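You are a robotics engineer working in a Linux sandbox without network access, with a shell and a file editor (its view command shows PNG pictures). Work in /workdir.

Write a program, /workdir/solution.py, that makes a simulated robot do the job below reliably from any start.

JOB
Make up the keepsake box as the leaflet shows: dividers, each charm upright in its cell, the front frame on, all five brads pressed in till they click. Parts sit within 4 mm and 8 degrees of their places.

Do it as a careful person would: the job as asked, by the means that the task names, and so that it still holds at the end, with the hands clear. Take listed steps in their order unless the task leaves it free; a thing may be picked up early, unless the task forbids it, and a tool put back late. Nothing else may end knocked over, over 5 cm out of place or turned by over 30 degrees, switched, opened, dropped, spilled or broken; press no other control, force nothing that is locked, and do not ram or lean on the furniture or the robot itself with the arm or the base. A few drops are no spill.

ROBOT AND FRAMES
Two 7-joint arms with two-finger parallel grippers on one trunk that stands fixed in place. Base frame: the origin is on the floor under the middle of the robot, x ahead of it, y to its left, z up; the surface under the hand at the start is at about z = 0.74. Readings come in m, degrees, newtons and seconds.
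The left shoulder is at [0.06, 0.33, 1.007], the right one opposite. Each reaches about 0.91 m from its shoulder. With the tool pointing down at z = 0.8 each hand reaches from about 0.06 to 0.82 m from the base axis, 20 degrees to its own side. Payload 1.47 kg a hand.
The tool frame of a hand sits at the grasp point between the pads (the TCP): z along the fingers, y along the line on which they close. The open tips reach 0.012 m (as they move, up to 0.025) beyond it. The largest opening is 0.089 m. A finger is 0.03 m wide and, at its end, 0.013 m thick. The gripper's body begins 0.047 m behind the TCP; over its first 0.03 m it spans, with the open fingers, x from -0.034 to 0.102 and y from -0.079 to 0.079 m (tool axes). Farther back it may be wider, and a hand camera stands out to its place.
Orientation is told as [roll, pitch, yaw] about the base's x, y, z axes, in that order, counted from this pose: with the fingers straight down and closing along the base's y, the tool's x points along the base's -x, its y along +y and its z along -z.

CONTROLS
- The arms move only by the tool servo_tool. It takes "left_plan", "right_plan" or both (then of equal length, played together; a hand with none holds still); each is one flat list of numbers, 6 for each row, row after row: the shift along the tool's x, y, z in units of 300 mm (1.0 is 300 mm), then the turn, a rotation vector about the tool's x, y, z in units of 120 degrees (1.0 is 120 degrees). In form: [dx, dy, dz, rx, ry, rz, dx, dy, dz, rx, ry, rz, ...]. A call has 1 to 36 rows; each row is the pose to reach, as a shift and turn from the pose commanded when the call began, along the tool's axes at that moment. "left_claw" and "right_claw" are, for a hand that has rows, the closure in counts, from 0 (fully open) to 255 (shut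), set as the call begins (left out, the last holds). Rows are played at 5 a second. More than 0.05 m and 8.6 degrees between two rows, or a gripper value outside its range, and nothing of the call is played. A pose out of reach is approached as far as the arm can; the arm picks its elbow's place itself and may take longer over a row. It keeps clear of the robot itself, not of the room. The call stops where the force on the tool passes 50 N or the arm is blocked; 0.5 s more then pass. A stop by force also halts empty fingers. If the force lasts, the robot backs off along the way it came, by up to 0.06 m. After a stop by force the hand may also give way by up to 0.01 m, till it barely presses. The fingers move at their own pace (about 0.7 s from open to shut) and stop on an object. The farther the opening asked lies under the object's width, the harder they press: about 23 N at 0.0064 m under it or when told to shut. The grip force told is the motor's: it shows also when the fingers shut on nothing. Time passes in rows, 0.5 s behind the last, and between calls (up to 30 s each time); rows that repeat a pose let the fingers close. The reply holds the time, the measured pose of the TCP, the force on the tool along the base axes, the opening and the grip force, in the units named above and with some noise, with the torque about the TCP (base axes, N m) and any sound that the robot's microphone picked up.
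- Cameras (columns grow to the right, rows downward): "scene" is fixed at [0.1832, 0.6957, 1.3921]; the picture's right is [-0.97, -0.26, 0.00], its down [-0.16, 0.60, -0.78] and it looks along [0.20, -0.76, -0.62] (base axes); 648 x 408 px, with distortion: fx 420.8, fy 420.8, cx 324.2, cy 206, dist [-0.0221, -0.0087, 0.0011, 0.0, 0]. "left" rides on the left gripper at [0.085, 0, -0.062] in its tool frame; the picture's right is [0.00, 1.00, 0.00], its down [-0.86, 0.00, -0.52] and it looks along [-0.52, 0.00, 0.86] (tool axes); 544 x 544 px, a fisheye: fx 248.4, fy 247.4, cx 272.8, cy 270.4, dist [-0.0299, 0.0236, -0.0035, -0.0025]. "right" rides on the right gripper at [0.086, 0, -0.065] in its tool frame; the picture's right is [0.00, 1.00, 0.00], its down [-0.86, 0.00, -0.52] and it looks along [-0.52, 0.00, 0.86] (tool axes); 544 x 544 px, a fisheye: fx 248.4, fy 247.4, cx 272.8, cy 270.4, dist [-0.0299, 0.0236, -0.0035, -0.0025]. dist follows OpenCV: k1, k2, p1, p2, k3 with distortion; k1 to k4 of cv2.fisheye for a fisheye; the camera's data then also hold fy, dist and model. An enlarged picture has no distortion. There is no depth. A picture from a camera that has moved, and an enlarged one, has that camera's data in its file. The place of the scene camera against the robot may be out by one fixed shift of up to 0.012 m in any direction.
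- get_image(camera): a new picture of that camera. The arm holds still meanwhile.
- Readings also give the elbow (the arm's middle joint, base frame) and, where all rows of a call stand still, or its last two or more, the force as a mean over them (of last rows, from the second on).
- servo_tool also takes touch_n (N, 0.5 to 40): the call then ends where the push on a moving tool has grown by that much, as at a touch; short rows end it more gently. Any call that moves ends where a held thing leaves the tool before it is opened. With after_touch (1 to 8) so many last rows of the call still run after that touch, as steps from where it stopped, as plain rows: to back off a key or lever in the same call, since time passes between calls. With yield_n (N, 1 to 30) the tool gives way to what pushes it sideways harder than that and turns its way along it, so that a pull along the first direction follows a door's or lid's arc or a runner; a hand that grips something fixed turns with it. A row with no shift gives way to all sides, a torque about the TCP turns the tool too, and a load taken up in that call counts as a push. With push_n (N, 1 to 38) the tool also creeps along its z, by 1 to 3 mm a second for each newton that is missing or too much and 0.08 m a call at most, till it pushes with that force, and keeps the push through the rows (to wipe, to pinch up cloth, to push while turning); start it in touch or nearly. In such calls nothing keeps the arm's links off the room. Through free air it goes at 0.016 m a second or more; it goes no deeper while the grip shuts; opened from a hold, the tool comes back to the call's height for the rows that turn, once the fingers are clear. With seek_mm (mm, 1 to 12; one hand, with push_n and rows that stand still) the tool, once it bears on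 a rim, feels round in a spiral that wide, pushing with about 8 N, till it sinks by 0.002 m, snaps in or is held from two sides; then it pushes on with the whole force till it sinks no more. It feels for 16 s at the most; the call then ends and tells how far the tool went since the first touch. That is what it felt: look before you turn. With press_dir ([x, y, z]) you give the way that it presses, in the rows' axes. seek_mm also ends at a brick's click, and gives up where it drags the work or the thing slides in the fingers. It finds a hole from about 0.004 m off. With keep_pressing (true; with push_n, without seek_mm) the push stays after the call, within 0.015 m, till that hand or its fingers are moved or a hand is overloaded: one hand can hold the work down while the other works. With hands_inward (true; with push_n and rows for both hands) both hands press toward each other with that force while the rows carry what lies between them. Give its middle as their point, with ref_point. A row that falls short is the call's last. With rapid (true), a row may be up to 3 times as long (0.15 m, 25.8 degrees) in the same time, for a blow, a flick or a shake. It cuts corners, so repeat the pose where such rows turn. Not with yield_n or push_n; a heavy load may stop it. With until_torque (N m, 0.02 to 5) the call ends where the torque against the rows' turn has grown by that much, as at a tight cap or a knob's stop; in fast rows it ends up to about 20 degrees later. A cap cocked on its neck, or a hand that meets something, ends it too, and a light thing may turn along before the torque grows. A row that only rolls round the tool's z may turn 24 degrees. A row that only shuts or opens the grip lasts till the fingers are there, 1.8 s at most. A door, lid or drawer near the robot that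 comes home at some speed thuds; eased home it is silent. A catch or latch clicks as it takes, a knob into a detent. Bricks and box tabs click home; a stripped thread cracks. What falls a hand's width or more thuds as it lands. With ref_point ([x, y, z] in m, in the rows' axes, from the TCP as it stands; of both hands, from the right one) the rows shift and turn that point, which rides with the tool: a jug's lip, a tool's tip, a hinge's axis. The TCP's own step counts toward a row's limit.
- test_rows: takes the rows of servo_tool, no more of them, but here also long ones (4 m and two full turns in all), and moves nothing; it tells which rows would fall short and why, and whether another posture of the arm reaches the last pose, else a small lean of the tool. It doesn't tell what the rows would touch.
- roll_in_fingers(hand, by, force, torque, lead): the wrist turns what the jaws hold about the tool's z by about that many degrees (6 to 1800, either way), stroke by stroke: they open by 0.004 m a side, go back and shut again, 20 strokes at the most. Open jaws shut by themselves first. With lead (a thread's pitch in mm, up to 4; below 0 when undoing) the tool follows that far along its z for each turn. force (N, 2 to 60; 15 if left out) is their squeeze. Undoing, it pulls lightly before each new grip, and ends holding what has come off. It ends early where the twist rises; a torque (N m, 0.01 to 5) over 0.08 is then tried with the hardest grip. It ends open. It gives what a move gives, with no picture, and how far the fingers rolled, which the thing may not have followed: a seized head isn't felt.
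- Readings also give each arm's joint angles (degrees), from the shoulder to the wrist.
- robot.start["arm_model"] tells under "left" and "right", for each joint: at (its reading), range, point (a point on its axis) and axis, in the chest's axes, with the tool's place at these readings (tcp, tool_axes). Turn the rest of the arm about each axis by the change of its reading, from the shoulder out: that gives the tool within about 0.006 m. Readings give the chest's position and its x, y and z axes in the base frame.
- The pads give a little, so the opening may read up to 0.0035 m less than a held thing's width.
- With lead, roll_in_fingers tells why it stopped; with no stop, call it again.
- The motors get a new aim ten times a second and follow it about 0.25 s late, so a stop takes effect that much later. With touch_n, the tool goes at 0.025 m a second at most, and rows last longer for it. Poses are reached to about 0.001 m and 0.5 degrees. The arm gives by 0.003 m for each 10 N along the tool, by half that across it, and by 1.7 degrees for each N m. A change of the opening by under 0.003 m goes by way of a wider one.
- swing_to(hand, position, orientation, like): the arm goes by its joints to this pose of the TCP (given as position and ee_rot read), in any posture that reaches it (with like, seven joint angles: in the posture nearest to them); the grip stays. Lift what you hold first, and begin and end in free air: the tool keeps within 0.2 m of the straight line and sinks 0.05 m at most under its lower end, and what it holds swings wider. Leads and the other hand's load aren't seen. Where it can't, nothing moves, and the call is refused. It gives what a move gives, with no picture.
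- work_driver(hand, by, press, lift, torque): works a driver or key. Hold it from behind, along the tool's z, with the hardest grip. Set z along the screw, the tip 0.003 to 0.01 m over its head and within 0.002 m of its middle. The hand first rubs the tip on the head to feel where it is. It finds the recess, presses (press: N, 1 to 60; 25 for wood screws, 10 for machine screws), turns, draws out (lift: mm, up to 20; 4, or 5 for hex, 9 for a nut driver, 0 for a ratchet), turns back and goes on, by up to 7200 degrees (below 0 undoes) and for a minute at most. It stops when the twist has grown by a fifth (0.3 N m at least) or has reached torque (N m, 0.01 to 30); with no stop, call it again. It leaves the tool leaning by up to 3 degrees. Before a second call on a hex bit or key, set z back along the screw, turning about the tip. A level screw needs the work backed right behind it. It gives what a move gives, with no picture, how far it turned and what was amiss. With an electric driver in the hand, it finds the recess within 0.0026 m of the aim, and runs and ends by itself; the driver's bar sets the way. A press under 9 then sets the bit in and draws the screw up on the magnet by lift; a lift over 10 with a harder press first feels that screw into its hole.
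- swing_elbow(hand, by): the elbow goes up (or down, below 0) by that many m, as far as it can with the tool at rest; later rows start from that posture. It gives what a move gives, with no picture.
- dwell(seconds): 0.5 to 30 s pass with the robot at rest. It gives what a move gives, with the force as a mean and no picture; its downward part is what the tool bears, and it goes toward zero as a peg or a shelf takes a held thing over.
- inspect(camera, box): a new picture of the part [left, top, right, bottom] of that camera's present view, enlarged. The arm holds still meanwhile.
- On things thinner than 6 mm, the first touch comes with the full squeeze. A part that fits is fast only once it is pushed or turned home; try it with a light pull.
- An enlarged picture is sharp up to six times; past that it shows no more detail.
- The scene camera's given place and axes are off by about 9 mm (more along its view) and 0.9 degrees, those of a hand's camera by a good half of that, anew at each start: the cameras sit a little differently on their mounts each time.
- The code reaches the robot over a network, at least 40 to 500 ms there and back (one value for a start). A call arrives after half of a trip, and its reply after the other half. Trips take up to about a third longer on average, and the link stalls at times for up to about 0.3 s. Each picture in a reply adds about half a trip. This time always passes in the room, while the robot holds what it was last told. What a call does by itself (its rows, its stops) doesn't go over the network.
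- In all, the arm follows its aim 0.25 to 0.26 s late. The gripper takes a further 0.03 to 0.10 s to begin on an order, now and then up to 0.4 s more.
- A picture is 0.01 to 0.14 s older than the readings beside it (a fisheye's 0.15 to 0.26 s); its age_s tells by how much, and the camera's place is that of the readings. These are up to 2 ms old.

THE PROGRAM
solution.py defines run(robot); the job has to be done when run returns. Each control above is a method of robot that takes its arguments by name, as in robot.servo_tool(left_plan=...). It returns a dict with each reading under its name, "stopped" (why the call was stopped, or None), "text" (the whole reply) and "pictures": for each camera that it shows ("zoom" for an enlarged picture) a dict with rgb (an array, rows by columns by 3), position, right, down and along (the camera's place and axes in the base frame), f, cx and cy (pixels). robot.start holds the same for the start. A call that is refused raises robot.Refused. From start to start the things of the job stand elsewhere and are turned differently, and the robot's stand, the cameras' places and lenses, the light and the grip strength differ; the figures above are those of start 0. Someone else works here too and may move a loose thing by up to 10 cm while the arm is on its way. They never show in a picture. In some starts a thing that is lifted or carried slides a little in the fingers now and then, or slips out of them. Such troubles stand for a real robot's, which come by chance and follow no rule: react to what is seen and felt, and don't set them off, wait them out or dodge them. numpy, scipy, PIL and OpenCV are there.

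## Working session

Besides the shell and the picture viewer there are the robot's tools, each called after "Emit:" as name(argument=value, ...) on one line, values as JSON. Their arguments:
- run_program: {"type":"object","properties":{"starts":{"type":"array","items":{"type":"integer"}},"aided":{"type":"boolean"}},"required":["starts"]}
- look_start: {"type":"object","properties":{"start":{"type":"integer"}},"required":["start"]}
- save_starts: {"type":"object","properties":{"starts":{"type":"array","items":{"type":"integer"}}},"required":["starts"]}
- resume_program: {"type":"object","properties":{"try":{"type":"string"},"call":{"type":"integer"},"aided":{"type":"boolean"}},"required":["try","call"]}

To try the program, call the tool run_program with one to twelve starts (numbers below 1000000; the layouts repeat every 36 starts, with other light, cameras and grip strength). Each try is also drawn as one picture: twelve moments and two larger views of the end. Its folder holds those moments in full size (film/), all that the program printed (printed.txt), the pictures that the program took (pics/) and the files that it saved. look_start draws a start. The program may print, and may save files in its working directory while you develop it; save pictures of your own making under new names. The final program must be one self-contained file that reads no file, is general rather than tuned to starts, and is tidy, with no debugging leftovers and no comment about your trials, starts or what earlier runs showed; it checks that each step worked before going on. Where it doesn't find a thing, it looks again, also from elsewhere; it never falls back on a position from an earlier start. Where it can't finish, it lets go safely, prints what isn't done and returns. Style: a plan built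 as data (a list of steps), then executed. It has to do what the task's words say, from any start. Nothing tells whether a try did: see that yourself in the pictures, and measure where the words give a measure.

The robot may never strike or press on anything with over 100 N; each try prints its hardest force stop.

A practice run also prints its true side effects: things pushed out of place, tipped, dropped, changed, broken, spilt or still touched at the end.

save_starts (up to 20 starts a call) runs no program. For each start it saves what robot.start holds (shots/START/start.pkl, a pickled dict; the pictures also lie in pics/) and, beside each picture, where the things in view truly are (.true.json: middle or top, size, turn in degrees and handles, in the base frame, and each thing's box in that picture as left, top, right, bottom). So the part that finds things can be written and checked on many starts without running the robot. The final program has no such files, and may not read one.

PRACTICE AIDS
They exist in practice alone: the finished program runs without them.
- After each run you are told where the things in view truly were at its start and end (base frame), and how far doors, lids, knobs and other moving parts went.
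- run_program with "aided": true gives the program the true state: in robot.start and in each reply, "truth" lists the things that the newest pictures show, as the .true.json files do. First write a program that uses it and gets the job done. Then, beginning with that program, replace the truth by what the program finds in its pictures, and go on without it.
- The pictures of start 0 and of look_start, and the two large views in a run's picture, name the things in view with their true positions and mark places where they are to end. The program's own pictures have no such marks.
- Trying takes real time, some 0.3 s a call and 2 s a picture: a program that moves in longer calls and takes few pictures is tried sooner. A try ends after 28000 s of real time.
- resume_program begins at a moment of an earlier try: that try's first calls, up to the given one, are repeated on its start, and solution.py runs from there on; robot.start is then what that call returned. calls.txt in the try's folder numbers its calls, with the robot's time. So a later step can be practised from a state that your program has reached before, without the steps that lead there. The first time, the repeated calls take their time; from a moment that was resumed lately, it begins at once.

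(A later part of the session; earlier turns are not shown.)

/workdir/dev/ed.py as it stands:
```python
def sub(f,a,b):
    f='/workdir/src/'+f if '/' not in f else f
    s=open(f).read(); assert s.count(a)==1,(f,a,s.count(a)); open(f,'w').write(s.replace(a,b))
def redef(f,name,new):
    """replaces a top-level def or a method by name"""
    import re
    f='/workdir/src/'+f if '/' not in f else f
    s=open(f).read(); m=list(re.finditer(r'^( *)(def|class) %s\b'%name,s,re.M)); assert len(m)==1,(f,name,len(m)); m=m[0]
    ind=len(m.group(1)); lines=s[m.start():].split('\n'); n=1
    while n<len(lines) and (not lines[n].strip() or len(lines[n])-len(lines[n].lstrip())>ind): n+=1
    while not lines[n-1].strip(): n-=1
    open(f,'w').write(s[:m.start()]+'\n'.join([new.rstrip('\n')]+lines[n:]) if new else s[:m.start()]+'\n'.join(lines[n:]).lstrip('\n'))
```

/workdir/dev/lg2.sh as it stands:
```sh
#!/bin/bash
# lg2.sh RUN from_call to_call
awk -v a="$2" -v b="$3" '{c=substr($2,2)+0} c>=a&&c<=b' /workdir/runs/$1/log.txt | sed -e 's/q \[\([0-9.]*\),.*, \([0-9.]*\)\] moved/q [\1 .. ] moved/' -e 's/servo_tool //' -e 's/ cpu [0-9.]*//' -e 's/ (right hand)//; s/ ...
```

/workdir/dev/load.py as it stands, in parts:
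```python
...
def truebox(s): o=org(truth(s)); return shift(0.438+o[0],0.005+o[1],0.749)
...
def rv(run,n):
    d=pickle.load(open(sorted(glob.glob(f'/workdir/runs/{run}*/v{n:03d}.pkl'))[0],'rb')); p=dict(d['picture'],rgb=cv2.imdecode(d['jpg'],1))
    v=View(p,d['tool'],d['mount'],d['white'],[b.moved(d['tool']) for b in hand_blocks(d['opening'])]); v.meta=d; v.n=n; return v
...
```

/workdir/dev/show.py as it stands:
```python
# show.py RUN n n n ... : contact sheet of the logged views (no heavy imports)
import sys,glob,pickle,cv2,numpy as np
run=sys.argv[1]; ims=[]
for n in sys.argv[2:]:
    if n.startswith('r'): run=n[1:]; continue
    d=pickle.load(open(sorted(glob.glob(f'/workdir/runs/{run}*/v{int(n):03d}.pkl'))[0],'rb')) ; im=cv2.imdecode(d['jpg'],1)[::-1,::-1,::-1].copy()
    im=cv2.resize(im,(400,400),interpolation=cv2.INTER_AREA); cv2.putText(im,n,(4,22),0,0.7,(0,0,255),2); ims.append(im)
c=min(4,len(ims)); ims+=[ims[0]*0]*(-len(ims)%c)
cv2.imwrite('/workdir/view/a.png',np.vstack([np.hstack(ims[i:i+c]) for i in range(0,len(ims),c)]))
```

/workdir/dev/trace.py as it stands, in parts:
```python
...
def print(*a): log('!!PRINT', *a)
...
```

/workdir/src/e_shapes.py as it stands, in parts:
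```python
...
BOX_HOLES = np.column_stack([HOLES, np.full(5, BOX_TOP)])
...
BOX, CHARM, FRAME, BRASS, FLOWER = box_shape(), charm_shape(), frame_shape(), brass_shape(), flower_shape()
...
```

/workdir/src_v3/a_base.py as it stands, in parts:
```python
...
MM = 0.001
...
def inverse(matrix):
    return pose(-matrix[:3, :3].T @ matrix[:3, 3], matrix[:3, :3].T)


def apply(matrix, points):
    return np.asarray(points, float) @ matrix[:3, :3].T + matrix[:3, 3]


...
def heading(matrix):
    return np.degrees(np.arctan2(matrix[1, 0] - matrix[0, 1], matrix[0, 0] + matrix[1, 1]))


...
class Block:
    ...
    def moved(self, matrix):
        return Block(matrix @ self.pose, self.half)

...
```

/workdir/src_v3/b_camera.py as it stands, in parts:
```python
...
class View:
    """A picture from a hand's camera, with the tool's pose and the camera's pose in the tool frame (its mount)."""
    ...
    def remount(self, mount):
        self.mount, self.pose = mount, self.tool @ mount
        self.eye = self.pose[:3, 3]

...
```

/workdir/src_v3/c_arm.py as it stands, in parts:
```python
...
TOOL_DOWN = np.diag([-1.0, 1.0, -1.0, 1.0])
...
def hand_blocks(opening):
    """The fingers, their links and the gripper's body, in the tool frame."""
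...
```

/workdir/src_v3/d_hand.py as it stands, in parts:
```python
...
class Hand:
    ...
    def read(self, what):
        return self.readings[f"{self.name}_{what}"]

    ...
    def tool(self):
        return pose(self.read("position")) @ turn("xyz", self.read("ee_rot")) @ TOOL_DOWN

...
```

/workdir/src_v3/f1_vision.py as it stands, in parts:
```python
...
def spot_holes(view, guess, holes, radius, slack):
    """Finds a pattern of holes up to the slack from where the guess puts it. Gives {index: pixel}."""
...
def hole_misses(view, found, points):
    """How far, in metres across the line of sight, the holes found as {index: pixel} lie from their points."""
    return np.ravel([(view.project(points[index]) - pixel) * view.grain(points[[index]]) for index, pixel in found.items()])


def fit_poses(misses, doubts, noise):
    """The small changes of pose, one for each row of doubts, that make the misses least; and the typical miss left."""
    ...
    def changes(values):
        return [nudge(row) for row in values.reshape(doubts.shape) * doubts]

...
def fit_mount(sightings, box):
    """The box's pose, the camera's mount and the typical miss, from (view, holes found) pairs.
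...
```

```bash
cd /workdir; cut -c1-1200 runs/023_start119/log.txt
```

```text
1176.3 c506  install #### near right brad
1176.3 c506   =next_move right cost 13.5 w 18 slant 60->30 final False goal (14.5 180.8 9.0 h29.7 l90.0) tip [ 6.0844  1.6303 -3.4103] cpu 13.1
1176.3 c506   pick brass brad (-160.8 386.2 2.0 h-88.3 l180.0)
1176.3 c506    TEST {'stopped': None, 'text': 'right hand would fall short: row 7, 8, 9, 10 (row 7: the arm would meet the other arm; short by 0.028 m and 7.0 degrees; no clear posture reaches the last pose from here)', 'right hand would fall short': 'row 7, 8, 9, 10 (row 7: the arm would meet the other arm; short by 0.028 m and 7.0 degrees; no clear posture reaches the last pose from here)'}
1192.6 c507    PLAY 10 goal [0.2845 0.3033 0.8216] ik [ 89.4058  64.852   -2.8323  55.2254 -55.3091  84.6643 -58.2579] time: 1192.6
left_position: [0.3197, 0.5808, 1.0502]
left_ee_rot: [0.0, 0.1, 89.9]
left_ft_force: [0.8, -0.1, -0.7]
left_wrist_torque: [-0.01, 0.01, 0.0]
left_width: 0.0106
left_gripper_force: 0.1
left_joint angles: [-40.9, -23.0, -2.5, 125.7, -1.0, 77.3, -133.1]
left_elbow: [0.0074, 0.288, 1.2971]
right_position: [0.3476, 0.2078, 0.8384]
right_ee_rot: [-19.4, -33.9, -0.2]
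right_ft_force: [-0.3, 0.0, -0.6]
right_wrist_torque: [-0.01, -0.02, 0.01]
right_width: 0.0237
right_gripper_force: 0.1
right_joint angles: [60.1, 46.1, 21.6, 78.3, -52.0, 80.9, -76.7]
right_elbow: [0.166, -0.1095, 1.1774]
right hand out of reach, approached as far as the arm can: row 7 (row 7: the arm would meet the other arm; short by 0.027 m and 7.0 degrees)
right joints allow a turn about the tool's z of: [40.0, -100.0]
chest position: [-0.0002, -0.0, 1.007]
chest axes: [[1.0, 0.0001, 0.0], [-0.0001, 1.0, 0.0], [0.0, 0.0, 1.0]]
1194.3 c508    PLAY 3 goal [0.3476 0.2078 0.8384] ik [ 75.556   43.9674  -1.5169  79.4544 -37.2978  73.4044 -83.0644] time: 1194.3
left_position: [0.3199, 0.5807, 1.0502]
left_ee_rot: [0.0, 0.1, 89.9]
left_ft_force: [-0.4, 0.5, -0.2]
left_wrist_torque: [0.04, 0.01, 0.03]
left_width: 0.0106
left_gripper_force: 0.1
left_joint angles: [-40.9, -23.0, -2.5, 125.7, -1.0, 77.3, -133.1]
left_elbow: [0.008, 0.2874, 1.2973]
right_position: [0.3472, 0.2085, 0.8391]
right_ee_rot: [-19.3, -33.9, -0.2]
right_ft_force: [-0.6, -0.1, 0.7]
right_wrist_torque: [0.0, 0.01, -0.04]
right_width: 0.0237
right_gripper_force: 0.1
right_joint angles: [60.2, 46.1, 21.5, 78.1, -52.0, 80.9, -76.7]
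right_elbow: [0.166, -0.1095, 1.1774]
right joints allow a turn about the tool's z of: [30.0, -100.0]
chest position: [-0.0001, -0.0001, 1.007]
chest axes: [[1.0, 0.0, 0.0], [0.0, 1.0, 0.0], [0.0, 0.0, 1.0]]
1194.3 c508  !!PRINT near right brad: the right hand did not get to where it was sent (None)
1194.3 c508  free_hands 
1194.3 c508  clear_the_hands #### clear the hands
1200.2 c510   PLAY 3 goal [ 0.32 -0.55  1.05] ik [-40.2286 -27.0513  -0.0013 128.985    0.0017  78.0735  49.7717] time: 1200.2
left_position: [0.3199, 0.5807, 1.0502]
left_ee_rot: [0.0, 0.1, 89.9]
left_ft_force: [0.9, 0.0, 0.2]
left_wrist_torque: [-0.02, 0.02, 0.0]
left_width: 0.0106
left_gripper_force: 0.1
left_joint angles: [-40.9, -23.0, -2.5, 125.7, -1.0, 77.3, -133.1]
left_elbow: [0.0105, 0.2874, 1.2969]
right_position: [0.3205, -0.55, 1.0501]
right_ee_rot: [0.1, -0.2, 89.8]
right_ft_force: [0.2, 0.2, 0.4]
right_wrist_torque: [-0.02, -0.02, 0.01]
right_width: 0.0237
right_gripper_force: 0.0
right_joint angles: [-40.2, -26.8, 0.0, 128.8, 0.0, 78.2, 49.9]
right_elbow: [-0.0028, -0.2766, 1.2934]
right joints allow a turn about the tool's z of: [200.0, -300.0]
chest position: [-0.0001, -0.0001, 1.007]
chest axes: [[1.0, 0.0, 0.0], [0.0, 1.0, 0.0], [0.0, 0.0, 1.0]]
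1200.2 c510  !!PRINT Not done: near right brad, check the whole box
1200.2 c510  !!END cpu 15 pictures 164 done 23/25
```

```bash
cd /workdir; dev/lg2.sh 022_start108 520 745 | grep -v 'sweep\|cand'
```

```text
c521 =fit flower brad v[169, 170, 171] q 0.29 (-122.7 236.8 12.4 h84.5 l90.0)
c521 =pick False w 32.1
c525 =fit flower brad v[173] q 0.76 (-112.0 237.7 16.4 h172.6 l173.4)
c531 =fit flower brad v[174, 175] q 0.70 (-110.1 236.9 13.7 h127.9 l177.3)
c531 =next_move left cost 15.8 w 26 slant 59->30 final False goal (18.3 -179.4 11.8 h-148.2 l90.0) tip [-6.5801  3.799  -2.6603]
c531 pick flower brad (-110.1 236.9 13.7 h127.9 l177.3)
c537 hoverfit v176 q 0.77 (-110.1 237.8 13.7 h129.8 l177.3)
c538 > l {t4.0} tool (-104.3 249.5 28.8 h59.7 l59.2) w 34.0 F [0.6, 0.4, 1.1] row 14: TOUCH []
c539 > l {t4.0} tool (-104.3 249.6 28.8 h59.7 l59.2) w 34.0 F [0.0, 0.0, 0.4]  []
c541 =pick True w 26.1
c544 hold v177 q [0.81] moved [-0.8 -0.1  0.2] [ 0.3  2.8 -0.3]
c545 > l {t4.0} tool (1.4 -178.9 31.6 h1.8 l32.9) w 26.1 F [-0.6, 0.6, 0.4] row 15: TOUCH []
c546 > l {t4.0} tool (1.5 -179.0 31.5 h1.7 l32.9) w 26.1 F [0.6, 1.1, 3.9]  []
c554 =fit flower brad v[178, 179] q 0.82 (19.6 -179.8 13.6 h-146.3 l90.0)
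c554 =next_move right cost 7.9 w 26 slant 30->60 final True goal (82.0 0.0 34.0 h150.0 l0.0) tip [-4.4151  2.549   7.3301]
c554 pick flower brad (19.6 -179.8 13.6 h-146.3 l90.0)
c560 hoverfit v180 q 0.93 (19.4 -179.2 13.6 h-146.3 l90.0)
c561 > r {t4.0} tool (39.2 -177.3 31.3 h-176.4 l29.9) w 34.5 F [-0.6, -1.9, 3.3]  []
c563 =pick True w 25.7
c567 hold v182 q [0.45 .. ] moved [-4.  -0.4  6.1] [-0.2  5.5 -0.3]
c567 move_box (2.7 -1.2 0.0 h-0.2 l0.0)
c568 > r {t4.0} tool (73.4 14.9 88.7 h119.6 l54.6) w 25.7 F [-0.6, -0.5, -0.9]  []
c569 > r {t4.0} tool (72.2 15.5 64.4 h119.7 l54.3) w 25.7 F [0.6, 0.2, 0.3] row 15: TOUCH []
c570 > r {t4.0} tool (72.2 15.5 64.3 h119.7 l54.3) w 25.7 F [-1.0, -0.5, 3.2]  []
c571 > r {t14} tool (73.2 15.6 64.3 h119.4 l54.7) w 25.7 F [-4.3, -1.8, 14.3]  []
c574 move_box (0.3 0.8 0.0 h0.3 l0.0)
c575 homefit flower brad v184 q 0.86 (83.3 -3.8 36.1 h29.1 l0.0)
c581 =fit flower brad v[185, 186] q 0.66 (82.6 -1.7 41.3 h27.9 l0.0)
c581 !!PRINT flower brad: the flower brad does not sit right
c581 install #### flower brad
c581 =next_move right cost 2.0 w 24 slant 5->5 final True goal (82.0 0.0 34.0 h-90.0 l0.0) tip [-0.3922  0.      0.0171]
c581 pick flower brad (82.6 -1.7 41.3 h27.9 l0.0)
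c585 hoverfit v187 q 0.63 (81.8 -1.5 41.3 h28.2 l0.0)
c586 > r {t4.0} tool (82.6 -0.3 65.8 h-151.5 l5.2) w 31.6 F [0.3, 0.8, 0.2]  []
c588 =pick True w 23.7
c592 hold v189 q [0.45 .. ] moved [-0.6 -0.7 -0.7] [-0.3  1.5 -0.2]
c592 move_box (-1.1 1.5 0.0 h0.1 l0.0)
c593 > r {t4.0} tool (82.1 -2.6 86.0 h89.8 l6.7) w 23.7 F [-0.2, -0.1, -1.4]  []
c594 > r {t4.0} tool (81.8 -2.3 77.6 h89.8 l6.6) w 23.2 F [-1.4, -0.4, 0.2] row 7: TOUCH []
c595 > r {t4.0} tool (81.8 -2.5 77.1 h89.8 l6.7) w 22.7 F [-0.2, -0.3, -0.8] row 3: TOUCH []
c596 > r {p3} tool (81.2 -2.9 61.2 h89.7 l6.7) w 22.7 F [-2.7, -2.3, 4.0]  []
c597 > r {t4.0} tool (81.3 -2.9 61.2 h89.8 l6.8) w 22.7 F [-2.3, -1.7, 5.9]  []
c598 > r {t14} tool (81.7 -2.4 60.8 h89.7 l6.7) w 22.7 F [-6.8, -3.6, 16.0]  []
c601 move_box (1.2 1.0 0.0 h-0.2 l0.0)
c602 homefit flower brad v191 q 0.86 (81.7 -0.2 35.7 h29.3 l0.0)
c602 press_home 
c606 > r {t4.0} tool (81.8 0.4 76.1 h92.2 l0.1) w 0.0 F [0.4, -0.5, -0.5]  []
c607 > r {t8} tool (82.0 0.1 70.4 h92.1 l0.1) w 0.0 F [0.1, 0.1, 0.8] row 12: TOUCH ['heard: snap']
c609 install #### far left brad
c609 =next_move right cost 2.0 w 18 slant 1->5 final True goal (82.0 94.0 34.0 h-30.0 l0.0) tip [-0.0677 -0.2526  1.5114]
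c609 pick brass brad (-166.9 139.9 22.5 h1.1 l4.5)
c613 hoverfit v192 q 0.83 (-167.0 139.8 22.5 h1.1 l4.5)
c614 > r {t4.0} tool (-166.7 139.7 50.7 h-103.9 l0.6) w 26.6 F [0.0, 0.6, -1.2]  []
c616 =pick True w 17.5
c620 hold v194 q [0.52 .. ] moved [ 0.2 -0.2  0.7] [-0.2 -0.   0. ]
c620 move_box (-3.2 -0.7 0.0 h-0.0 l0.0)
c621 > r {t4.0} tool (84.6 95.0 89.1 h-135.3 l5.1) w 17.5 F [-0.3, -0.4, 0.5]  []
c622 > r {t4.0} tool (84.1 96.7 81.5 h-134.9 l5.3) w 17.5 F [0.3, 0.4, 1.0] row 8: TOUCH []
c623 > r {t4.0} tool (84.3 96.8 81.4 h-134.9 l5.3) w 17.5 F [-0.1, -0.1, 0.3] row 3: TOUCH []
c624 > r {p3} tool (83.0 95.9 81.2 h-135.0 l5.2) w 17.5 F [0.0, -0.2, 4.8]  []
c625 > r {t4.0} tool (84.7 96.4 80.1 h-135.0 l5.1) w 17.5 F [0.9, 0.8, 2.2] row 5: TOUCH []
c626 > r {t4.0} tool (84.2 95.8 80.0 h-135.1 l5.1) w 17.5 F [0.1, -0.2, 1.8] row 3: TOUCH []
c627 > r {p3} tool (83.5 94.8 76.8 h-135.2 l5.3) w 17.5 F [-1.5, -0.1, 2.9]  []
c628 > r {t4.0} tool (84.0 95.9 76.0 h-135.1 l5.1) w 17.5 F [0.5, 0.5, 0.1] row 4: TOUCH []
c629 > r {t4.0} tool (84.3 96.0 74.9 h-135.1 l5.2) w 17.5 F [0.0, 0.0, 1.2] row 2: TOUCH []
c630 find_box 
c636 =fit front frame v[195, 196] q 0.82 (1.1 -1.5 18.2 h-0.1 l0.0)
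c636 move_box (1.1 -1.5 1.2 h-0.1 l0.0)
c642 =fit front frame v[197, 198] q 0.58 (0.5 -0.0 18.9 h-0.1 l0.0)
c642 move_box (0.5 -0.0 1.9 h-0.1 l0.0)
c646 hold v200 q [0.35 .. ] moved [-0.4 -0.  -1.1] [-0.   0.7  0. ]
c646 move_box (-1.5 0.7 0.0 h0.1 l0.0)
c647 > r {t4.0} tool (84.6 95.1 86.5 h-135.2 l5.6) w 17.5 F [0.4, 0.4, 0.9]  []
c648 > r {t4.0} tool (83.9 96.1 73.4 h-134.8 l6.1) w 17.5 F [-0.6, -0.2, 0.4] row 11: TOUCH []
c649 > r {t4.0} tool (84.7 97.0 72.1 h-134.8 l6.1) w 17.5 F [-0.5, 0.7, -1.0] row 4: TOUCH []
c650 > r {p3} tool (83.3 96.1 69.3 h-134.8 l6.1) w 17.5 F [-0.6, 1.6, 2.3]  []
c651 > r {t4.0} tool (84.2 96.5 67.2 h-134.8 l6.0) w 17.5 F [1.1, 1.1, 1.7] row 4: TOUCH []
c652 > r {t4.0} tool (84.3 96.4 67.1 h-134.8 l6.0) w 17.5 F [-0.7, 0.1, 0.5] row 3: TOUCH []
c653 > r {p3} tool (84.1 96.0 66.7 h-134.8 l6.0) w 17.5 F [-0.5, -0.3, 4.3]  []
c654 > r {t4.0} tool (84.0 96.0 66.7 h-134.8 l5.9) w 17.5 F [0.3, 0.6, 0.4] row 4: TOUCH []
c655 > r {t4.0} tool (84.1 96.1 66.7 h-134.8 l5.9) w 17.5 F [-0.3, -0.3, 0.1] row 2: TOUCH []
c656 find_box 
c662 =fit front frame v[201, 202] q 0.82 (-0.3 -1.5 18.2 h0.5 l0.0)
c662 move_box (-0.3 -1.5 1.2 h0.5 l0.0)
c668 =fit front frame v[203, 204] q 0.68 (0.1 -1.3 17.7 h-0.0 l0.0)
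c668 move_box (0.1 -1.3 0.7 h-0.0 l0.0)
c672 hold v206 q [0.42 .. ] moved [ 1.8  0.  -0.1] [ 0.   7.1 -0. ]
c672 move_box (-1.4 2.1 0.0 h-0.1 l0.0)
c673 > r {t4.0} tool (85.7 95.8 88.0 h-135.0 l12.7) w 17.5 F [0.0, 0.0, 0.0]  []
c674 > r {t4.0} tool (86.5 97.0 66.9 h-135.1 l13.0) w 17.5 F [-0.8, -0.2, 0.2] row 13: TOUCH []
c675 > r {t4.0} tool (86.7 97.3 66.9 h-135.1 l13.0) w 17.5 F [0.1, -0.3, -0.2] row 3: TOUCH []
c676 > r {p3} tool (86.3 96.7 66.8 h-135.1 l13.1) w 17.5 F [-0.7, 0.8, 2.9]  []
c677 > r {t4.0} tool (86.3 96.7 66.9 h-135.1 l13.1) w 17.5 F [0.1, -0.1, 2.8] row 3: TOUCH []
c678 > r {t4.0} tool (86.6 96.6 66.9 h-135.1 l13.1) w 17.5 F [-0.1, 0.6, 1.0] row 2: TOUCH []
c679 > r {p3} tool (86.3 96.2 66.8 h-135.3 l13.3) w 17.5 F [-2.0, -1.1, 4.1]  []
c680 > r {t4.0} tool (86.2 96.2 66.8 h-135.0 l13.1) w 17.5 F [-0.1, -0.9, 1.3] row 3: TOUCH []
c681 > r {t4.0} tool (86.0 96.3 66.8 h-135.0 l13.1) w 17.5 F [-0.4, -0.2, 1.6] row 2: TOUCH []
c682 find_box 
c688 =fit front frame v[207, 208] q 0.84 (2.6 -0.7 17.2 h-0.1 l0.0)
c688 move_box (2.6 -0.7 0.2 h-0.1 l0.0)
c694 =fit front frame v[209, 210] q 0.65 (-0.0 -0.1 17.7 h-0.0 l0.0)
c694 move_box (-0.0 -0.1 0.7 h-0.0 l0.0)
c694 !!PRINT far left brad: the brass brad does not go into its place
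c697 hold v211 q [0.5 .. ] moved [ 0.1 -0.1  0. ] [-0.2 -0.1  0. ]
c698 > r {t4.0} tool (0.2 179.2 44.9 h-147.9 l0.0) w 17.5 F [0.7, -0.1, -0.5]  []
c706 =fit brass brad v[212, 213] q 0.64 (15.4 189.2 11.0 h4.6 l180.0)
c706 install #### far left brad
c706 =next_move right cost 14.5 w 18 slant 60->30 final False goal (6.3 181.1 9.0 h-28.3 l90.0) tip [ 5.4551  3.1495 -3.4103]
c706 pick brass brad (15.4 189.2 11.0 h4.6 l180.0)
c710 hoverfit v214 q 0.80 (16.9 188.1 11.1 h113.0 l179.9)
c711 > r {t4.0} tool (4.2 195.1 28.0 h151.4 l60.1) w 26.5 F [-0.5, -0.1, -0.1]  []
c713 =pick True w 17.7
c716 hold v215 q [0.5 .. ] moved [ 0.4 -0.5  0.6] [0.1 0.7 0.1]
c717 > r {t4.0} tool (-10.8 181.6 31.9 h2.2 l30.5) w 17.7 F [-0.6, 0.5, -0.8] row 15: TOUCH []
c718 > r {t4.0} tool (-10.8 181.8 31.9 h2.2 l30.4) w 17.7 F [-0.3, 0.2, 0.4] row 1: TOUCH []
c726 =fit brass brad v[216, 217] q 0.80 (3.1 181.9 11.5 h-28.8 l90.0)
c726 =next_move left cost 7.7 w 18 slant 45->45 final True goal (82.0 94.0 34.0 h-150.0 l0.0) tip [-5.2052 -3.0052 -3.6317]
c726 pick brass brad (3.1 181.9 11.5 h-28.8 l90.0)
c732 hoverfit v218 q 0.80 (2.9 182.6 11.5 h-28.6 l90.0)
c733 > l {t4.0} tool (17.1 182.8 44.7 h-178.4 l44.9) w 27.0 F [0.8, 0.2, 0.1] row 13: TOUCH []
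c734 > l {t4.0} tool (17.3 182.8 42.5 h-178.4 l44.9) w 27.0 F [-0.2, 0.4, -0.5] row 2: TOUCH []
c741 =fit brass brad v[219, 220] q 0.87 (3.1 182.5 11.7 h-28.3 l90.0)
c741 !!PRINT far left brad: the fingers met something on their way to the brass brad
c741 install #### far left brad
c741 =next_move left cost 6.9 w 18 slant 30->60 final True goal (82.0 94.0 34.0 h-60.0 l0.0) tip [3.2901 1.8995 8.0801]
c741 pick brass brad (3.1 182.5 11.7 h-28.3 l90.0)
c745 hoverfit v221 q 0.76 (3.5 182.5 11.6 h-28.3 l90.1)
```

```bash
cd /workdir; grep -h "calibrate\|fit_mount" runs/022_start108/log.txt | cut -c1-200; grep -h "=calibrate" runs/022_start1[12]*/log.txt | cut -c18-200 | head -8; dev/lg2.sh 022_start108 39 137 | grep '=fit.*, ' ; dev/lg2.sh 022_start108 490 521; python3 dev/show.py 022_start108 182 189 194 200 206 211 197 198
```

```text
   9.2 c8      =fit_mount [5] mis 0.04 cpu 0.1
  16.0 c11     =fit_mount [5, 5] mis 0.04 cpu 0.1
  23.5 c14     =fit_mount [5, 5, 5] mis 0.04 cpu 0.2
  27.8 c17     =fit_mount [5, 5, 5, 5] mis 0.04 cpu 0.4
  27.8 c17    =calibrate left box [0.4381 0.0049 0.7488] -0.00 mount [ 85.0501   0.3562 -59.1462] white [221.1765 225.3086 216.4384] cpu 4.6
  41.4 c23     =fit_mount [5] mis 0.05 cpu 0.1
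  48.3 c26     =fit_mount [5, 5] mis 0.04 cpu 0.1
  53.3 c29     =fit_mount [5, 5, 5] mis 0.04 cpu 0.1
  62.5 c32     =fit_mount [5, 5, 5, 5] mis 0.04 cpu 0.3
  62.5 c32    =calibrate right box [0.4379 0.0054 0.7467] -0.15 mount [ 87.9629  -2.2779 -63.2113] white [254.1176 240.7407 221.9178] cpu 5.4
librate left box [ 0.5381 -0.0949  0.7487] 0.01 mount [ 89.7138  -0.0861 -68.8053] white [175.2941 171.6049 161.6438] cpu 4.9
librate right box [ 0.5379 -0.0948  0.7488] -0.00 mount [ 79.6375  -0.6115 -62.1608] white [177.6471 181.4815 171.9178] cpu 4.9
librate left box [ 0.5379 -0.095   0.749 ] -0.01 mount [ 85.435    1.3749 -71.1202] white [197.6471 200.     190.411 ] cpu 3.2
librate right box [ 0.538  -0.0949  0.749 ] -0.00 mount [ 88.8668   0.096  -67.2917] white [214.7059 204.9383 185.6164] cpu 5.3
librate left box [ 0.588  -0.0448  0.7485] 0.02 mount [ 76.4449  -2.5822 -60.5414] white [174.1176 177.7778 176.7123] cpu 3.7
librate right box [ 0.5881 -0.0448  0.7487] 0.03 mount [ 89.6466   6.2534 -69.6876] white [178.8235 187.6543 189.0411] cpu 5.0
librate left box [0.4379 0.0052 0.7487] 0.03 mount [ 93.503    1.3266 -68.2328] white [178.8235 186.4198 187.6712] cpu 3.2
librate right box [0.4379 0.0051 0.7488] -0.07 mount [ 80.3569  -1.58   -66.0993] white [171.7647 174.0741 175.3425] cpu 4.8
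c52 =fit flower brad v[22, 23] q 0.65 (-140.9 234.2 23.6 h40.5 l7.4)
c58 =fit brass brad v[24, 25] q 0.63 (-158.1 334.8 24.0 h-0.1 l0.0)
c64 =fit brass brad v[26, 27] q 0.70 (-158.4 286.4 23.1 h4.1 l11.1)
c70 =fit brass brad v[28, 29] q 0.65 (-158.0 192.3 23.3 h-0.0 l11.9)
c83 =fit long divider v[35, 36] q 0.08 (-181.4 13.1 16.3 h149.8 l180.0)
c86 =fit long divider v[35, 36, 37] q 0.00 (-437.8 -6.5 -746.7 h0.1 l0.0)
c92 =fit long divider v[38, 39] q 0.05 (-141.1 -7.3 24.0 h18.6 l180.0)
c95 =fit long divider v[38, 39, 40] q 0.00 (-437.8 -6.5 -746.7 h0.1 l0.0)
c101 =fit brass brad v[41, 42] q 0.65 (-158.2 146.6 22.5 h-0.6 l4.5)
c117 =fit long divider v[51, 52] q 0.75 (-177.9 -235.9 8.4 h0.3 l1.9)
c123 =fit long divider v[53, 54] q 0.73 (-137.2 -235.3 5.4 h-0.0 l0.0)
c490 =pick True w 23.6
c494 hold v165 q [0.86] moved [-0.5 -0.4 -0.6] [ 0.1 -0.3 -0.5]
c494 move_box (2.2 2.2 0.0 h-0.0 l0.0)
c495 > r {t4.0} tool (-83.2 -33.0 77.8 h89.4 l14.3) w 23.6 F [0.0, -0.4, -2.5]  []
c496 > r {t4.0} tool (-81.6 -32.0 54.4 h89.4 l14.5) w 23.6 F [-1.6, -0.2, -0.4] row 14: TOUCH []
c497 > r {t4.0} tool (-82.0 -32.5 54.0 h89.5 l14.8) w 23.6 F [-0.8, -1.5, -0.3] row 3: TOUCH []
c498 > r {p3} tool (-82.6 -32.2 52.1 h89.4 l14.9) w 23.6 F [-1.5, -0.4, 2.7]  []
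c499 > r {t4.0} tool (-82.4 -32.4 52.1 h89.4 l15.1) w 23.6 F [-0.2, 0.0, 0.8] row 2: TOUCH []
c500 > r {t4.0} tool (-82.3 -32.3 52.0 h89.4 l15.1) w 23.6 F [-0.4, -0.3, 1.7]  []
c508 =fit front frame v[166, 167] q 0.72 (-0.8 0.4 17.6 h-0.6 l0.3)
c508 move_box (-0.8 0.4 0.6 h-0.6 l0.3)
c508 install #### flower brad
c508 =next_move right cost 1.8 w 24 slant 7->0 final True goal (82.0 0.0 34.0 h30.0 l0.0) tip [0. 0. 0.]
c508 pick flower brad (-148.9 230.1 23.6 h42.1 l7.4)
c512 hoverfit v168 q 0.11 (-148.9 230.1 23.6 h42.1 l7.4)
c518 =fit flower brad v[169, 170] q 0.53 (-111.5 239.8 12.7 h146.5 l93.3)
c521 =fit flower brad v[169, 170, 171] q 0.29 (-122.7 236.8 12.4 h84.5 l90.0)
c521 =pick False w 32.1
```

View /workdir/view/a.png

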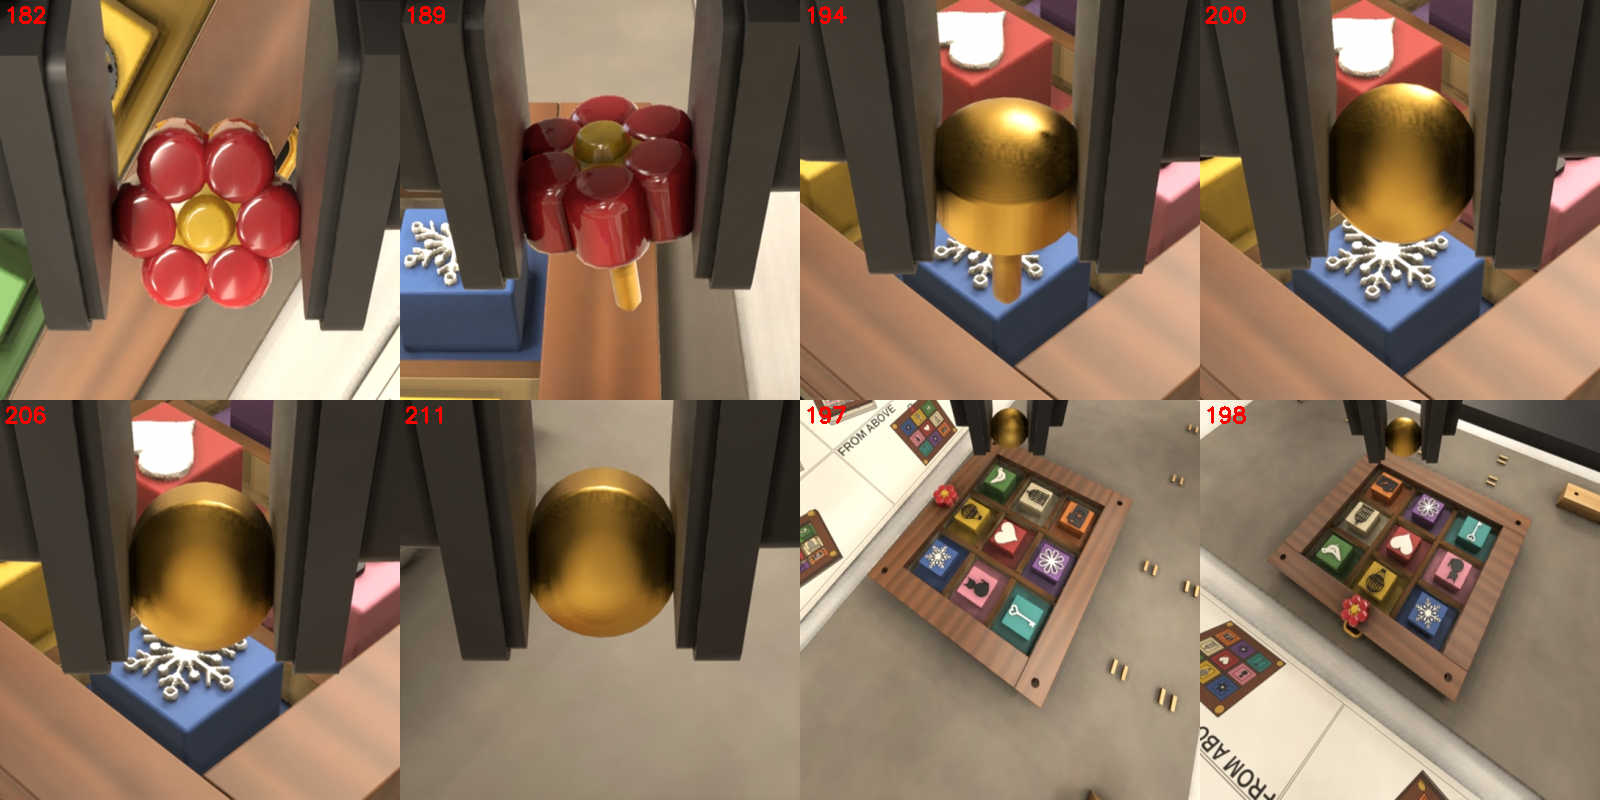

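```bash
cd /workdir; for d in runs/01[4-8]_start* runs/02[012]_start*; do grep -h "=calibrate" $d/log.txt 2>/dev/null | tr -d '[]' | awk -v d=$d '{if($4=="left"){x=$6;y=$7;z=$8;h=$9} else printf "%s L z %.1f  R z %.1f  d %.1f %.1f h %.2f | ", substr(d,6), z*1000-749,$8*1000-749,($6-x)*1000,($7-y)*1000,$9-h}'; echo; done | grep L | awk '{printf "%s%s",$0,(NR%2?"":"\n")}'
cat > /tmp/a.py <<'E'
exec(open('/workdir/dev/load.py').read())
for n in range(1,14):
    v=rv('022_start108',n); print(n,v.meta['hand'],v.fisheye,v.tool[:3,3],'z',v.tool[:3,2],'h %.0f'%heading(v.tool@TOOL_DOWN), 'age',v.picture.get('age_s'))
E
python3 /tmp/a.py; sed -n 18,34p runs/022_start108/calls.txt | tr '\n' ';'
```

```text
014_start0 L z -749.0  R z -0.4  d 438.0 5.0 h -0.18 | 015_start0 L z -749.0  R z -0.3  d 438.0 4.9 h -0.18 | 
015_start1 L z -749.0  R z 0.1  d 587.9 -45.1 h 0.15 | 015_start2 L z -749.0  R z -0.6  d 538.3 -94.7 h 0.01 | 
015_start3 L z -749.0  R z 0.2  d 537.9 -94.8 h 0.11 | 015_start4 L z -749.0  R z -0.2  d 537.9 -45.0 h -0.00 | 
015_start5 L z -749.0  R z 0.0  d 588.0 -44.8 h 0.04 | 017_start10 L z -749.0  R z 0.0  d 587.9 5.2 h -0.04 | 
017_start11 L z -749.0  R z -0.4  d 488.0 -94.7 h -0.01 | 017_start12 L z -749.0  R z 0.0  d 587.9 -44.8 h 0.08 | 
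017_start13 L z -749.0  R z -0.2  d 637.9 -44.8 h -0.02 | 017_start6 L z -749.0  R z -0.1  d 437.9 5.0 h -0.02 | 
017_start7 L z -749.0  R z -0.1  d 437.9 5.2 h 0.05 | 017_start8 L z -749.0  R z 0.1  d 488.0 -44.7 h -0.00 | 
017_start9 L z -749.0  R z 0.0  d 537.9 5.0 h -0.08 | 018_start0 L z -749.0  R z -0.9  d 437.9 5.2 h -0.06 | 
018_start14 L z -749.0  R z 0.2  d 637.9 55.2 h -0.12 | 018_start15 L z -749.0  R z -0.3  d 438.1 5.2 h -0.01 | 
018_start16 L z -749.0  R z -0.5  d 638.1 5.3 h -0.08 | 018_start18 L z -749.0  R z -0.4  d 588.0 -45.0 h -0.03 | 
018_start2 L z -749.0  R z -0.1  d 538.0 -94.9 h 0.04 | 018_start22 L z -749.0  R z -0.6  d 487.9 5.1 h 0.01 | 
018_start27 L z -749.0  R z -0.3  d 637.9 55.2 h -0.02 | 018_start35 L z -749.0  R z -0.3  d 537.8 5.2 h 0.07 | 
018_start4 L z -749.0  R z -0.4  d 538.2 -44.7 h -0.06 | 020_start31 L z 0.1  R z -0.3  d 0.1 0.2 h -0.12 | 
021_start1 L z -0.5  R z -0.3  d 0.1 -0.1 h -0.08 | 021_start14 L z 0.1  R z -0.2  d 0.2 -0.1 h -0.04 | 
021_start21 L z 0.0  R z -0.7  d 0.1 0.1 h -0.01 | 021_start25 L z -0.2  R z -0.1  d -0.1 0.1 h -0.12 | 
021_start27 L z 0.1  R z -0.1  d 0.0 0.4 h -0.04 | 021_start29 L z 0.1  R z -0.4  d 0.1 0.0 h -0.04 | 
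021_start31 L z 0.2  R z -0.3  d 0.1 0.1 h -0.09 | 021_start33 L z 0.5  R z -0.3  d 0.1 -0.2 h -0.02 | 
021_start34 L z -0.1  R z -0.1  d -0.1 0.0 h -0.05 | 021_start35 L z -0.2  R z -0.2  d -0.1 0.0 h -0.08 | 
021_start4 L z -0.1  R z -0.4  d -0.1 0.2 h -0.04 | 021_start8 L z 0.0  R z -0.3  d -0.2 -0.2 h 0.02 | 
022_start108 L z -0.2  R z -2.3  d -0.2 0.5 h -0.15 | 022_start110 L z -0.3  R z -0.2  d -0.2 0.1 h -0.01 | 
022_start111 L z 0.0  R z 0.0  d 0.1 0.1 h 0.01 | 022_start113 L z -0.5  R z -0.3  d 0.1 0.0 h 0.01 | 
022_start114 L z -0.3  R z -0.2  d 0.0 -0.1 h -0.10 | 022_start115 L z -0.2  R z 0.2  d 0.0 0.0 h 0.05 | 
022_start117 L z 0.2  R z -0.7  d 0.4 0.0 h -0.20 | 022_start118 L z 0.2  R z -0.5  d 0.3 0.0 h -0.10 | 
022_start119 L z -0.1  R z -0.4  d 0.1 -0.1 h -0.02 | 022_start120 L z 0.5  R z -0.1  d 0.3 -0.1 h 0.03 | 
022_start121 L z -0.6  R z 0.4  d -0.2 0.0 h 0.01 | 022_start123 L z -0.2  R z -0.1  d -0.2 0.0 h 0.10 | 
1 left True [0.3876 0.0546 1.0857] z [ 0.  0. -1.] h 0 age 0.167
2 left True [0.4236 0.0007 0.9784] z [ 0.  0. -1.] h 0 age 0.167
3 left False [0.4236 0.0007 0.9784] z [ 0.  0. -1.] h 0 age 0.172
4 left False [0.4407 0.1513 0.9068] z [ 0.003  -0.6429 -0.7659] h 120 age 0.193
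5 left False [ 0.3615 -0.1084  0.9066] z [ 0.4528  0.4576 -0.7652] h -120 age 0.187
6 left False [0.5187 0.0101 0.9212] z [-0.4664  0.0001 -0.8846] h -90 age 0.177
7 right True [ 0.4468 -0.0127  0.9778] z [ 0.  0. -1.] h 120 age 0.227
8 right False [ 0.4468 -0.0127  0.9778] z [ 0.  0. -1.] h 120 age 0.249
9 right False [0.3297 0.0501 0.9041] z [ 0.6449 -0.0004 -0.7643] h -150 age 0.242
10 right False [ 0.5099 -0.1153  0.9017] z [-0.4537  0.4539 -0.7669] h 30 age 0.231
11 right False [ 0.4353 -0.1016  0.9005] z [-0.0008  0.6449 -0.7643] h -60 age 0.243
12 right True [ 0.4177 -0.0751  0.9867] z [-0.0017 -0.0017 -1.    ] h -0 age 0.242
13 right True [0.3247 0.2723 0.9586] z [ 0.0013  0.2385 -0.9711] h 0 age 0.245
18 34.7 s swing_to;19 36.0 s servo_tool;20 39.3 s swing_to;21 41.4 s servo_tool;22 41.6 s get_image;23 42.6 s inspect;24 47.0 s swing_to;25 48.3 s servo_tool;26 48.6 s inspect;27 52.0 s swing_to;28 53.3 s servo_tool;29 53.6 s inspect;30 61.2 s swing_to;31 62.5 s servo_tool;32 62.7 s inspect;33 65.7 s swing_to;34 67.0 s servo_tool;
```

```bash
cd /workdir; cat > /tmp/a.py <<'E'
exec(open('/workdir/dev/load.py').read())
def RV(d,n):
    dd=pickle.load(open(f'{d}/v{n:03d}.pkl','rb')); p=dict(dd['picture'],rgb=cv2.imdecode(dd['jpg'],1))
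    v=View(p,dd['tool'],dd['mount'],dd['white'],[b.moved(dd['tool']) for b in hand_blocks(dd['opening'])]); v.meta=dd; v.n=n; return v
data={}
for d in sorted(glob.glob('/workdir/runs/02[12]_start*')):
    s=int(d.split('start')[-1])%36; tb=truebox(s); S={'left':[],'right':[]}
    for n in range(2,13):
        v=RV(d,n)
        if v.fisheye: continue
        h=spot_holes(v,tb,BOX_HOLES,BOX.hole_radius,0.02)
        if len(h)>=3: S[v.meta['hand']].append((v,h))
    out=''
    for hand in S:
        box,m,miss=fit_mount(S[hand],tb)
        out+=' | %s z %.1f '%(hand[0],(box[2,3]-tb[2,3])*1000)+' '.join('(%.1f %.1f)'%tuple(v.tool[2,:2]) for v,_ in S[hand])
    print(d[-12:],out,flush=True)
    for hand in S:
        for v,_ in S[hand]: v.rgb=None; v.picture=None; v.meta=None
    data[d]=(tb,{h:[(v.__dict__,f) for v,f in S[h]] for h in S})
for d in data:
    for h in data[d][1].values():
        for v,f in h: v['blockers']=[]
pickle.dump(data,open('/tmp/cal.pk','wb'))
E
python3 /tmp/a.py
```

```text
s/021_start1  | l z -0.4 (0.0 -0.0) (0.6 0.0) (0.6 -0.2) (0.3 0.6) | r z -0.3 (-0.0 -0.0) (0.6 0.3) (0.6 0.3) (-0.2 -0.6)
/021_start14  | l z 0.1 (0.0 0.0) (0.6 0.0) (0.6 -0.2) (-0.0 0.5) | r z -0.3 (0.1 -0.2) (0.6 -0.3) (0.5 -0.5) (-0.0 0.0)
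/021_start21  | l z -0.0 (0.0 0.0) (0.6 0.3) (0.6 0.2) (-0.0 -0.5) | r z -0.6 (0.0 0.0) (0.6 0.3) (0.2 0.6) (0.6 0.3)
/021_start25  | l z -0.2 (-0.0 -0.0) (0.6 -0.0) (0.6 -0.2) (-0.0 0.5) | r z -0.1 (0.0 0.0) (0.6 0.3) (0.6 0.3) (-0.2 -0.6)
/021_start27  | l z 0.1 (0.0 -0.0) (0.6 0.3) (0.6 0.2) (-0.1 0.2) | r z -0.1 (0.1 -0.2) (0.3 0.6) (0.5 -0.5) (0.0 0.6)
/021_start29  | l z 0.1 (0.0 0.0) (0.6 0.3) (0.6 0.2) (0.6 0.2) | r z -0.4 (-0.0 0.0) (0.6 0.3) (0.6 0.2) (0.2 -0.4)
/021_start31  | l z 0.1 (0.0 0.0) (0.6 0.0) (0.6 -0.2) (0.3 0.6) | r z -0.3 (-0.0 0.0) (0.6 0.3) (0.6 0.2) (0.2 -0.4)
/021_start33  | l z 0.5 (0.0 0.0) (0.6 -0.0) (0.6 0.3) (0.5 0.5) | r z -0.3 (-0.0 0.0) (0.6 0.3) (0.6 0.3) (-0.2 -0.6)
/021_start34  | l z -0.1 (-0.0 0.0) (0.6 0.0) (0.6 -0.2) (0.0 0.5) | r z -0.1 (-0.0 -0.0) (0.6 0.3) (0.6 0.3) (-0.2 -0.6)
/021_start35  | l z -0.2 (-0.0 0.0) (0.6 0.3) (0.6 0.2) (0.6 0.2) | r z -0.2 (0.0 0.0) (0.6 0.3) (0.6 0.2) (0.2 -0.6)
s/021_start4  | l z -0.1 (0.0 -0.0) (0.6 -0.0) (0.6 -0.2) (0.3 0.6) | r z -0.4 (0.0 0.0) (0.6 0.3) (0.6 0.2) (0.2 -0.4)
s/021_start8  | l z -0.0 (-0.0 0.0) (0.6 0.3) (0.6 0.2) (0.6 0.2) | r z -0.3 (-0.0 0.0) (0.6 0.3) (0.6 0.2) (0.3 -0.6)
022_start108  | l z -0.2 (0.0 0.0) (0.6 0.3) (0.6 0.2) (-0.0 -0.5) | r z -2.3 (0.0 0.0) (0.6 0.3) (0.2 0.6) (0.6 0.3)
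022_start110  | l z -0.3 (0.0 0.0) (0.6 0.3) (0.6 0.3) (0.5 0.5) | r z -0.2 (0.0 0.0) (0.5 0.5) (0.6 -0.2) (0.3 -0.6)
022_start111  | l z -0.1 (0.0 0.0) (0.6 0.3) (0.6 0.3) (0.5 0.5) | r z 0.0 (-0.0 0.0) (0.5 0.5) (0.6 -0.2) (0.3 -0.6)
022_start113  | l z -0.5 (0.0 -0.0) (0.6 -0.0) (0.6 -0.2) (0.3 0.6) | r z -0.3 (-0.0 0.0) (0.6 0.3) (0.6 0.3) (-0.2 -0.6)
022_start114  | l z -0.3 (-0.0 0.0) (0.6 0.3) (0.6 0.2) (0.0 -0.5) | r z -0.2 (-0.0 0.0) (0.6 0.3) (0.2 0.6) (0.6 0.3)
022_start115  | l z -0.2 (0.0 0.0) (0.6 0.3) (0.6 0.2) (-0.0 -0.5) | r z 0.2 (0.0 0.0) (0.6 0.3) (0.2 0.6) (0.6 0.3)
022_start117  | l z 0.1 (0.0 0.0) (0.0 0.0) (0.5 -0.5) (0.2 -0.6) (-0.1 0.5) | r z -1.6 (0.0 0.0) (0.6 0.3) (0.6 0.2)
022_start118  | l z 0.2 (0.0 0.0) (0.6 -0.0) (0.6 -0.2) (0.0 0.5) | r z -0.5 (0.0 -0.0) (0.6 0.3) (0.6 0.3) (-0.2 -0.6)
022_start119  | l z -0.1 (0.0 0.0) (0.6 0.3) (0.6 0.2) (0.5 -0.5) | r z -0.4 (-0.0 0.0) (0.5 0.5) (0.6 -0.2) (0.3 -0.6)
022_start120  | l z 0.5 (0.0 0.0) (0.6 0.0) (0.6 0.3) (0.5 0.5) | r z -0.1 (-0.0 0.0) (0.6 0.3) (0.6 0.3) (-0.2 -0.6)
022_start121  | l z -0.6 (0.0 0.0) (0.6 0.0) (0.6 0.3) (0.5 0.5) | r z 0.4 (0.0 0.0) (0.5 0.5) (0.6 0.3) (0.5 0.5)
022_start123  | l z -0.2 (0.0 0.0) (0.6 0.3) (0.6 0.2) (0.0 -0.5) | r z -0.1 (-0.0 0.0) (0.6 0.3) (0.2 0.6) (0.6 0.3)
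```

```bash
cd /workdir; python3 - <<'E'
exec(open('/workdir/dev/ed.py').read())
redef('f1_vision.py','fit_mount','''def fit_mounts(series, box):
    """The box's pose, the cameras' mounts and the typical miss, from each camera's list of (view, holes found).

    Each view also has the noise of the arm's readings allowed for."""
    mounts = [sightings[0][0].mount for sightings in series]
    shots = [(camera, *sighting) for camera, sightings in enumerate(series) for sighting in sightings]

    def misses(box_change, *changes):
        for (camera, view, _), noise in zip(shots, changes[len(series):]):
            view.remount(noise @ mounts[camera] @ changes[camera])
        holes = apply(box @ box_change, BOX_HOLES)
        return np.concatenate([hole_misses(view, found, holes) for _, view, found in shots])

    doubts = [(0.02, 0.02, 0.01, 0.002, 0.002, 0.2), *[(0.012,) * 3 + (0.02,) * 3] * len(series),
              *[(0.15 * MM,) * 3 + (0.001,) * 3] * len(shots)]
    (box_change, *changes), miss = fit_poses(misses, doubts, 0.05 * MM)
    return box @ box_change, [mount @ change for mount, change in zip(mounts, changes)], miss
''')
E
cat > /tmp/a.py <<'E'
exec(open('/workdir/dev/load.py').read())
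data=pickle.load(open('/tmp/cal.pk','rb'))
def V(d):
    v=View.__new__(View); v.__dict__.update(d); return v
for d,(tb,S) in data.items():
    t=time.time(); box,m,miss=fit_mounts([[(V(v),f) for v,f in S[h]] for h in S],tb); e=inverse(tb)@box
    print(d[-12:],e[:3,3]*1000,'h %.2f miss %.3f  %.1fs'%(heading(e),miss*1000,time.time()-t))
E
python3 /tmp/a.py
```

```text
s/021_start1 [ 0.0501 -0.0601 -0.3274] h -0.04 miss 0.050  0.9s
/021_start14 [-0.094   0.3663 -0.0645] h 0.05 miss 0.047  0.9s
/021_start21 [ 0.0237  0.0634 -0.156 ] h 0.06 miss 0.040  0.9s
/021_start25 [ 0.0421  0.2437 -0.1223] h 0.01 miss 0.045  0.9s
/021_start27 [-0.0933  0.2093  0.0257] h 0.05 miss 0.046  0.9s
/021_start29 [-0.0069  0.276  -0.1999] h -0.02 miss 0.040  0.8s
/021_start31 [-0.0268  0.1644 -0.1207] h 0.02 miss 0.053  0.9s
/021_start33 [-0.1329  0.1838 -0.2144] h -0.06 miss 0.035  1.0s
/021_start34 [-0.0201  0.1814 -0.0927] h -0.01 miss 0.044  0.7s
/021_start35 [-0.0418  0.1919 -0.1758] h -0.06 miss 0.040  0.6s
s/021_start4 [ 0.0696  0.19   -0.1573] h -0.01 miss 0.050  0.7s
s/021_start8 [ 0.0248  0.2192 -0.2321] h 0.02 miss 0.037  0.7s
022_start108 [-0.0363 -0.0814 -0.4652] h -0.00 miss 0.039  1.0s
022_start110 [-0.0488  0.1707 -0.0874] h 0.01 miss 0.041  0.8s
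022_start111 [-0.0445  0.0396  0.0392] h -0.00 miss 0.037  0.8s
022_start113 [ 0.0314  0.1693 -0.354 ] h 0.02 miss 0.043  0.6s
022_start114 [-0.071   0.1685 -0.3448] h 0.02 miss 0.041  0.8s
022_start115 [-0.0243  0.0214 -0.1522] h 0.02 miss 0.038  0.9s
022_start117 [ 0.0344  0.1083 -0.2731] h 0.09 miss 0.053  1.0s
022_start118 [-0.0557  0.1018 -0.1818] h -0.03 miss 0.046  0.9s
022_start119 [ 0.042  -0.045  -0.2756] h -0.03 miss 0.049  0.8s
022_start120 [ 0.0458  0.1013 -0.079 ] h -0.02 miss 0.046  1.0s
022_start121 [-0.0503  0.2619  0.1185] h 0.02 miss 0.031  1.0s
022_start123 [-0.0309  0.0135 -0.136 ] h -0.04 miss 0.035  1.0s
```

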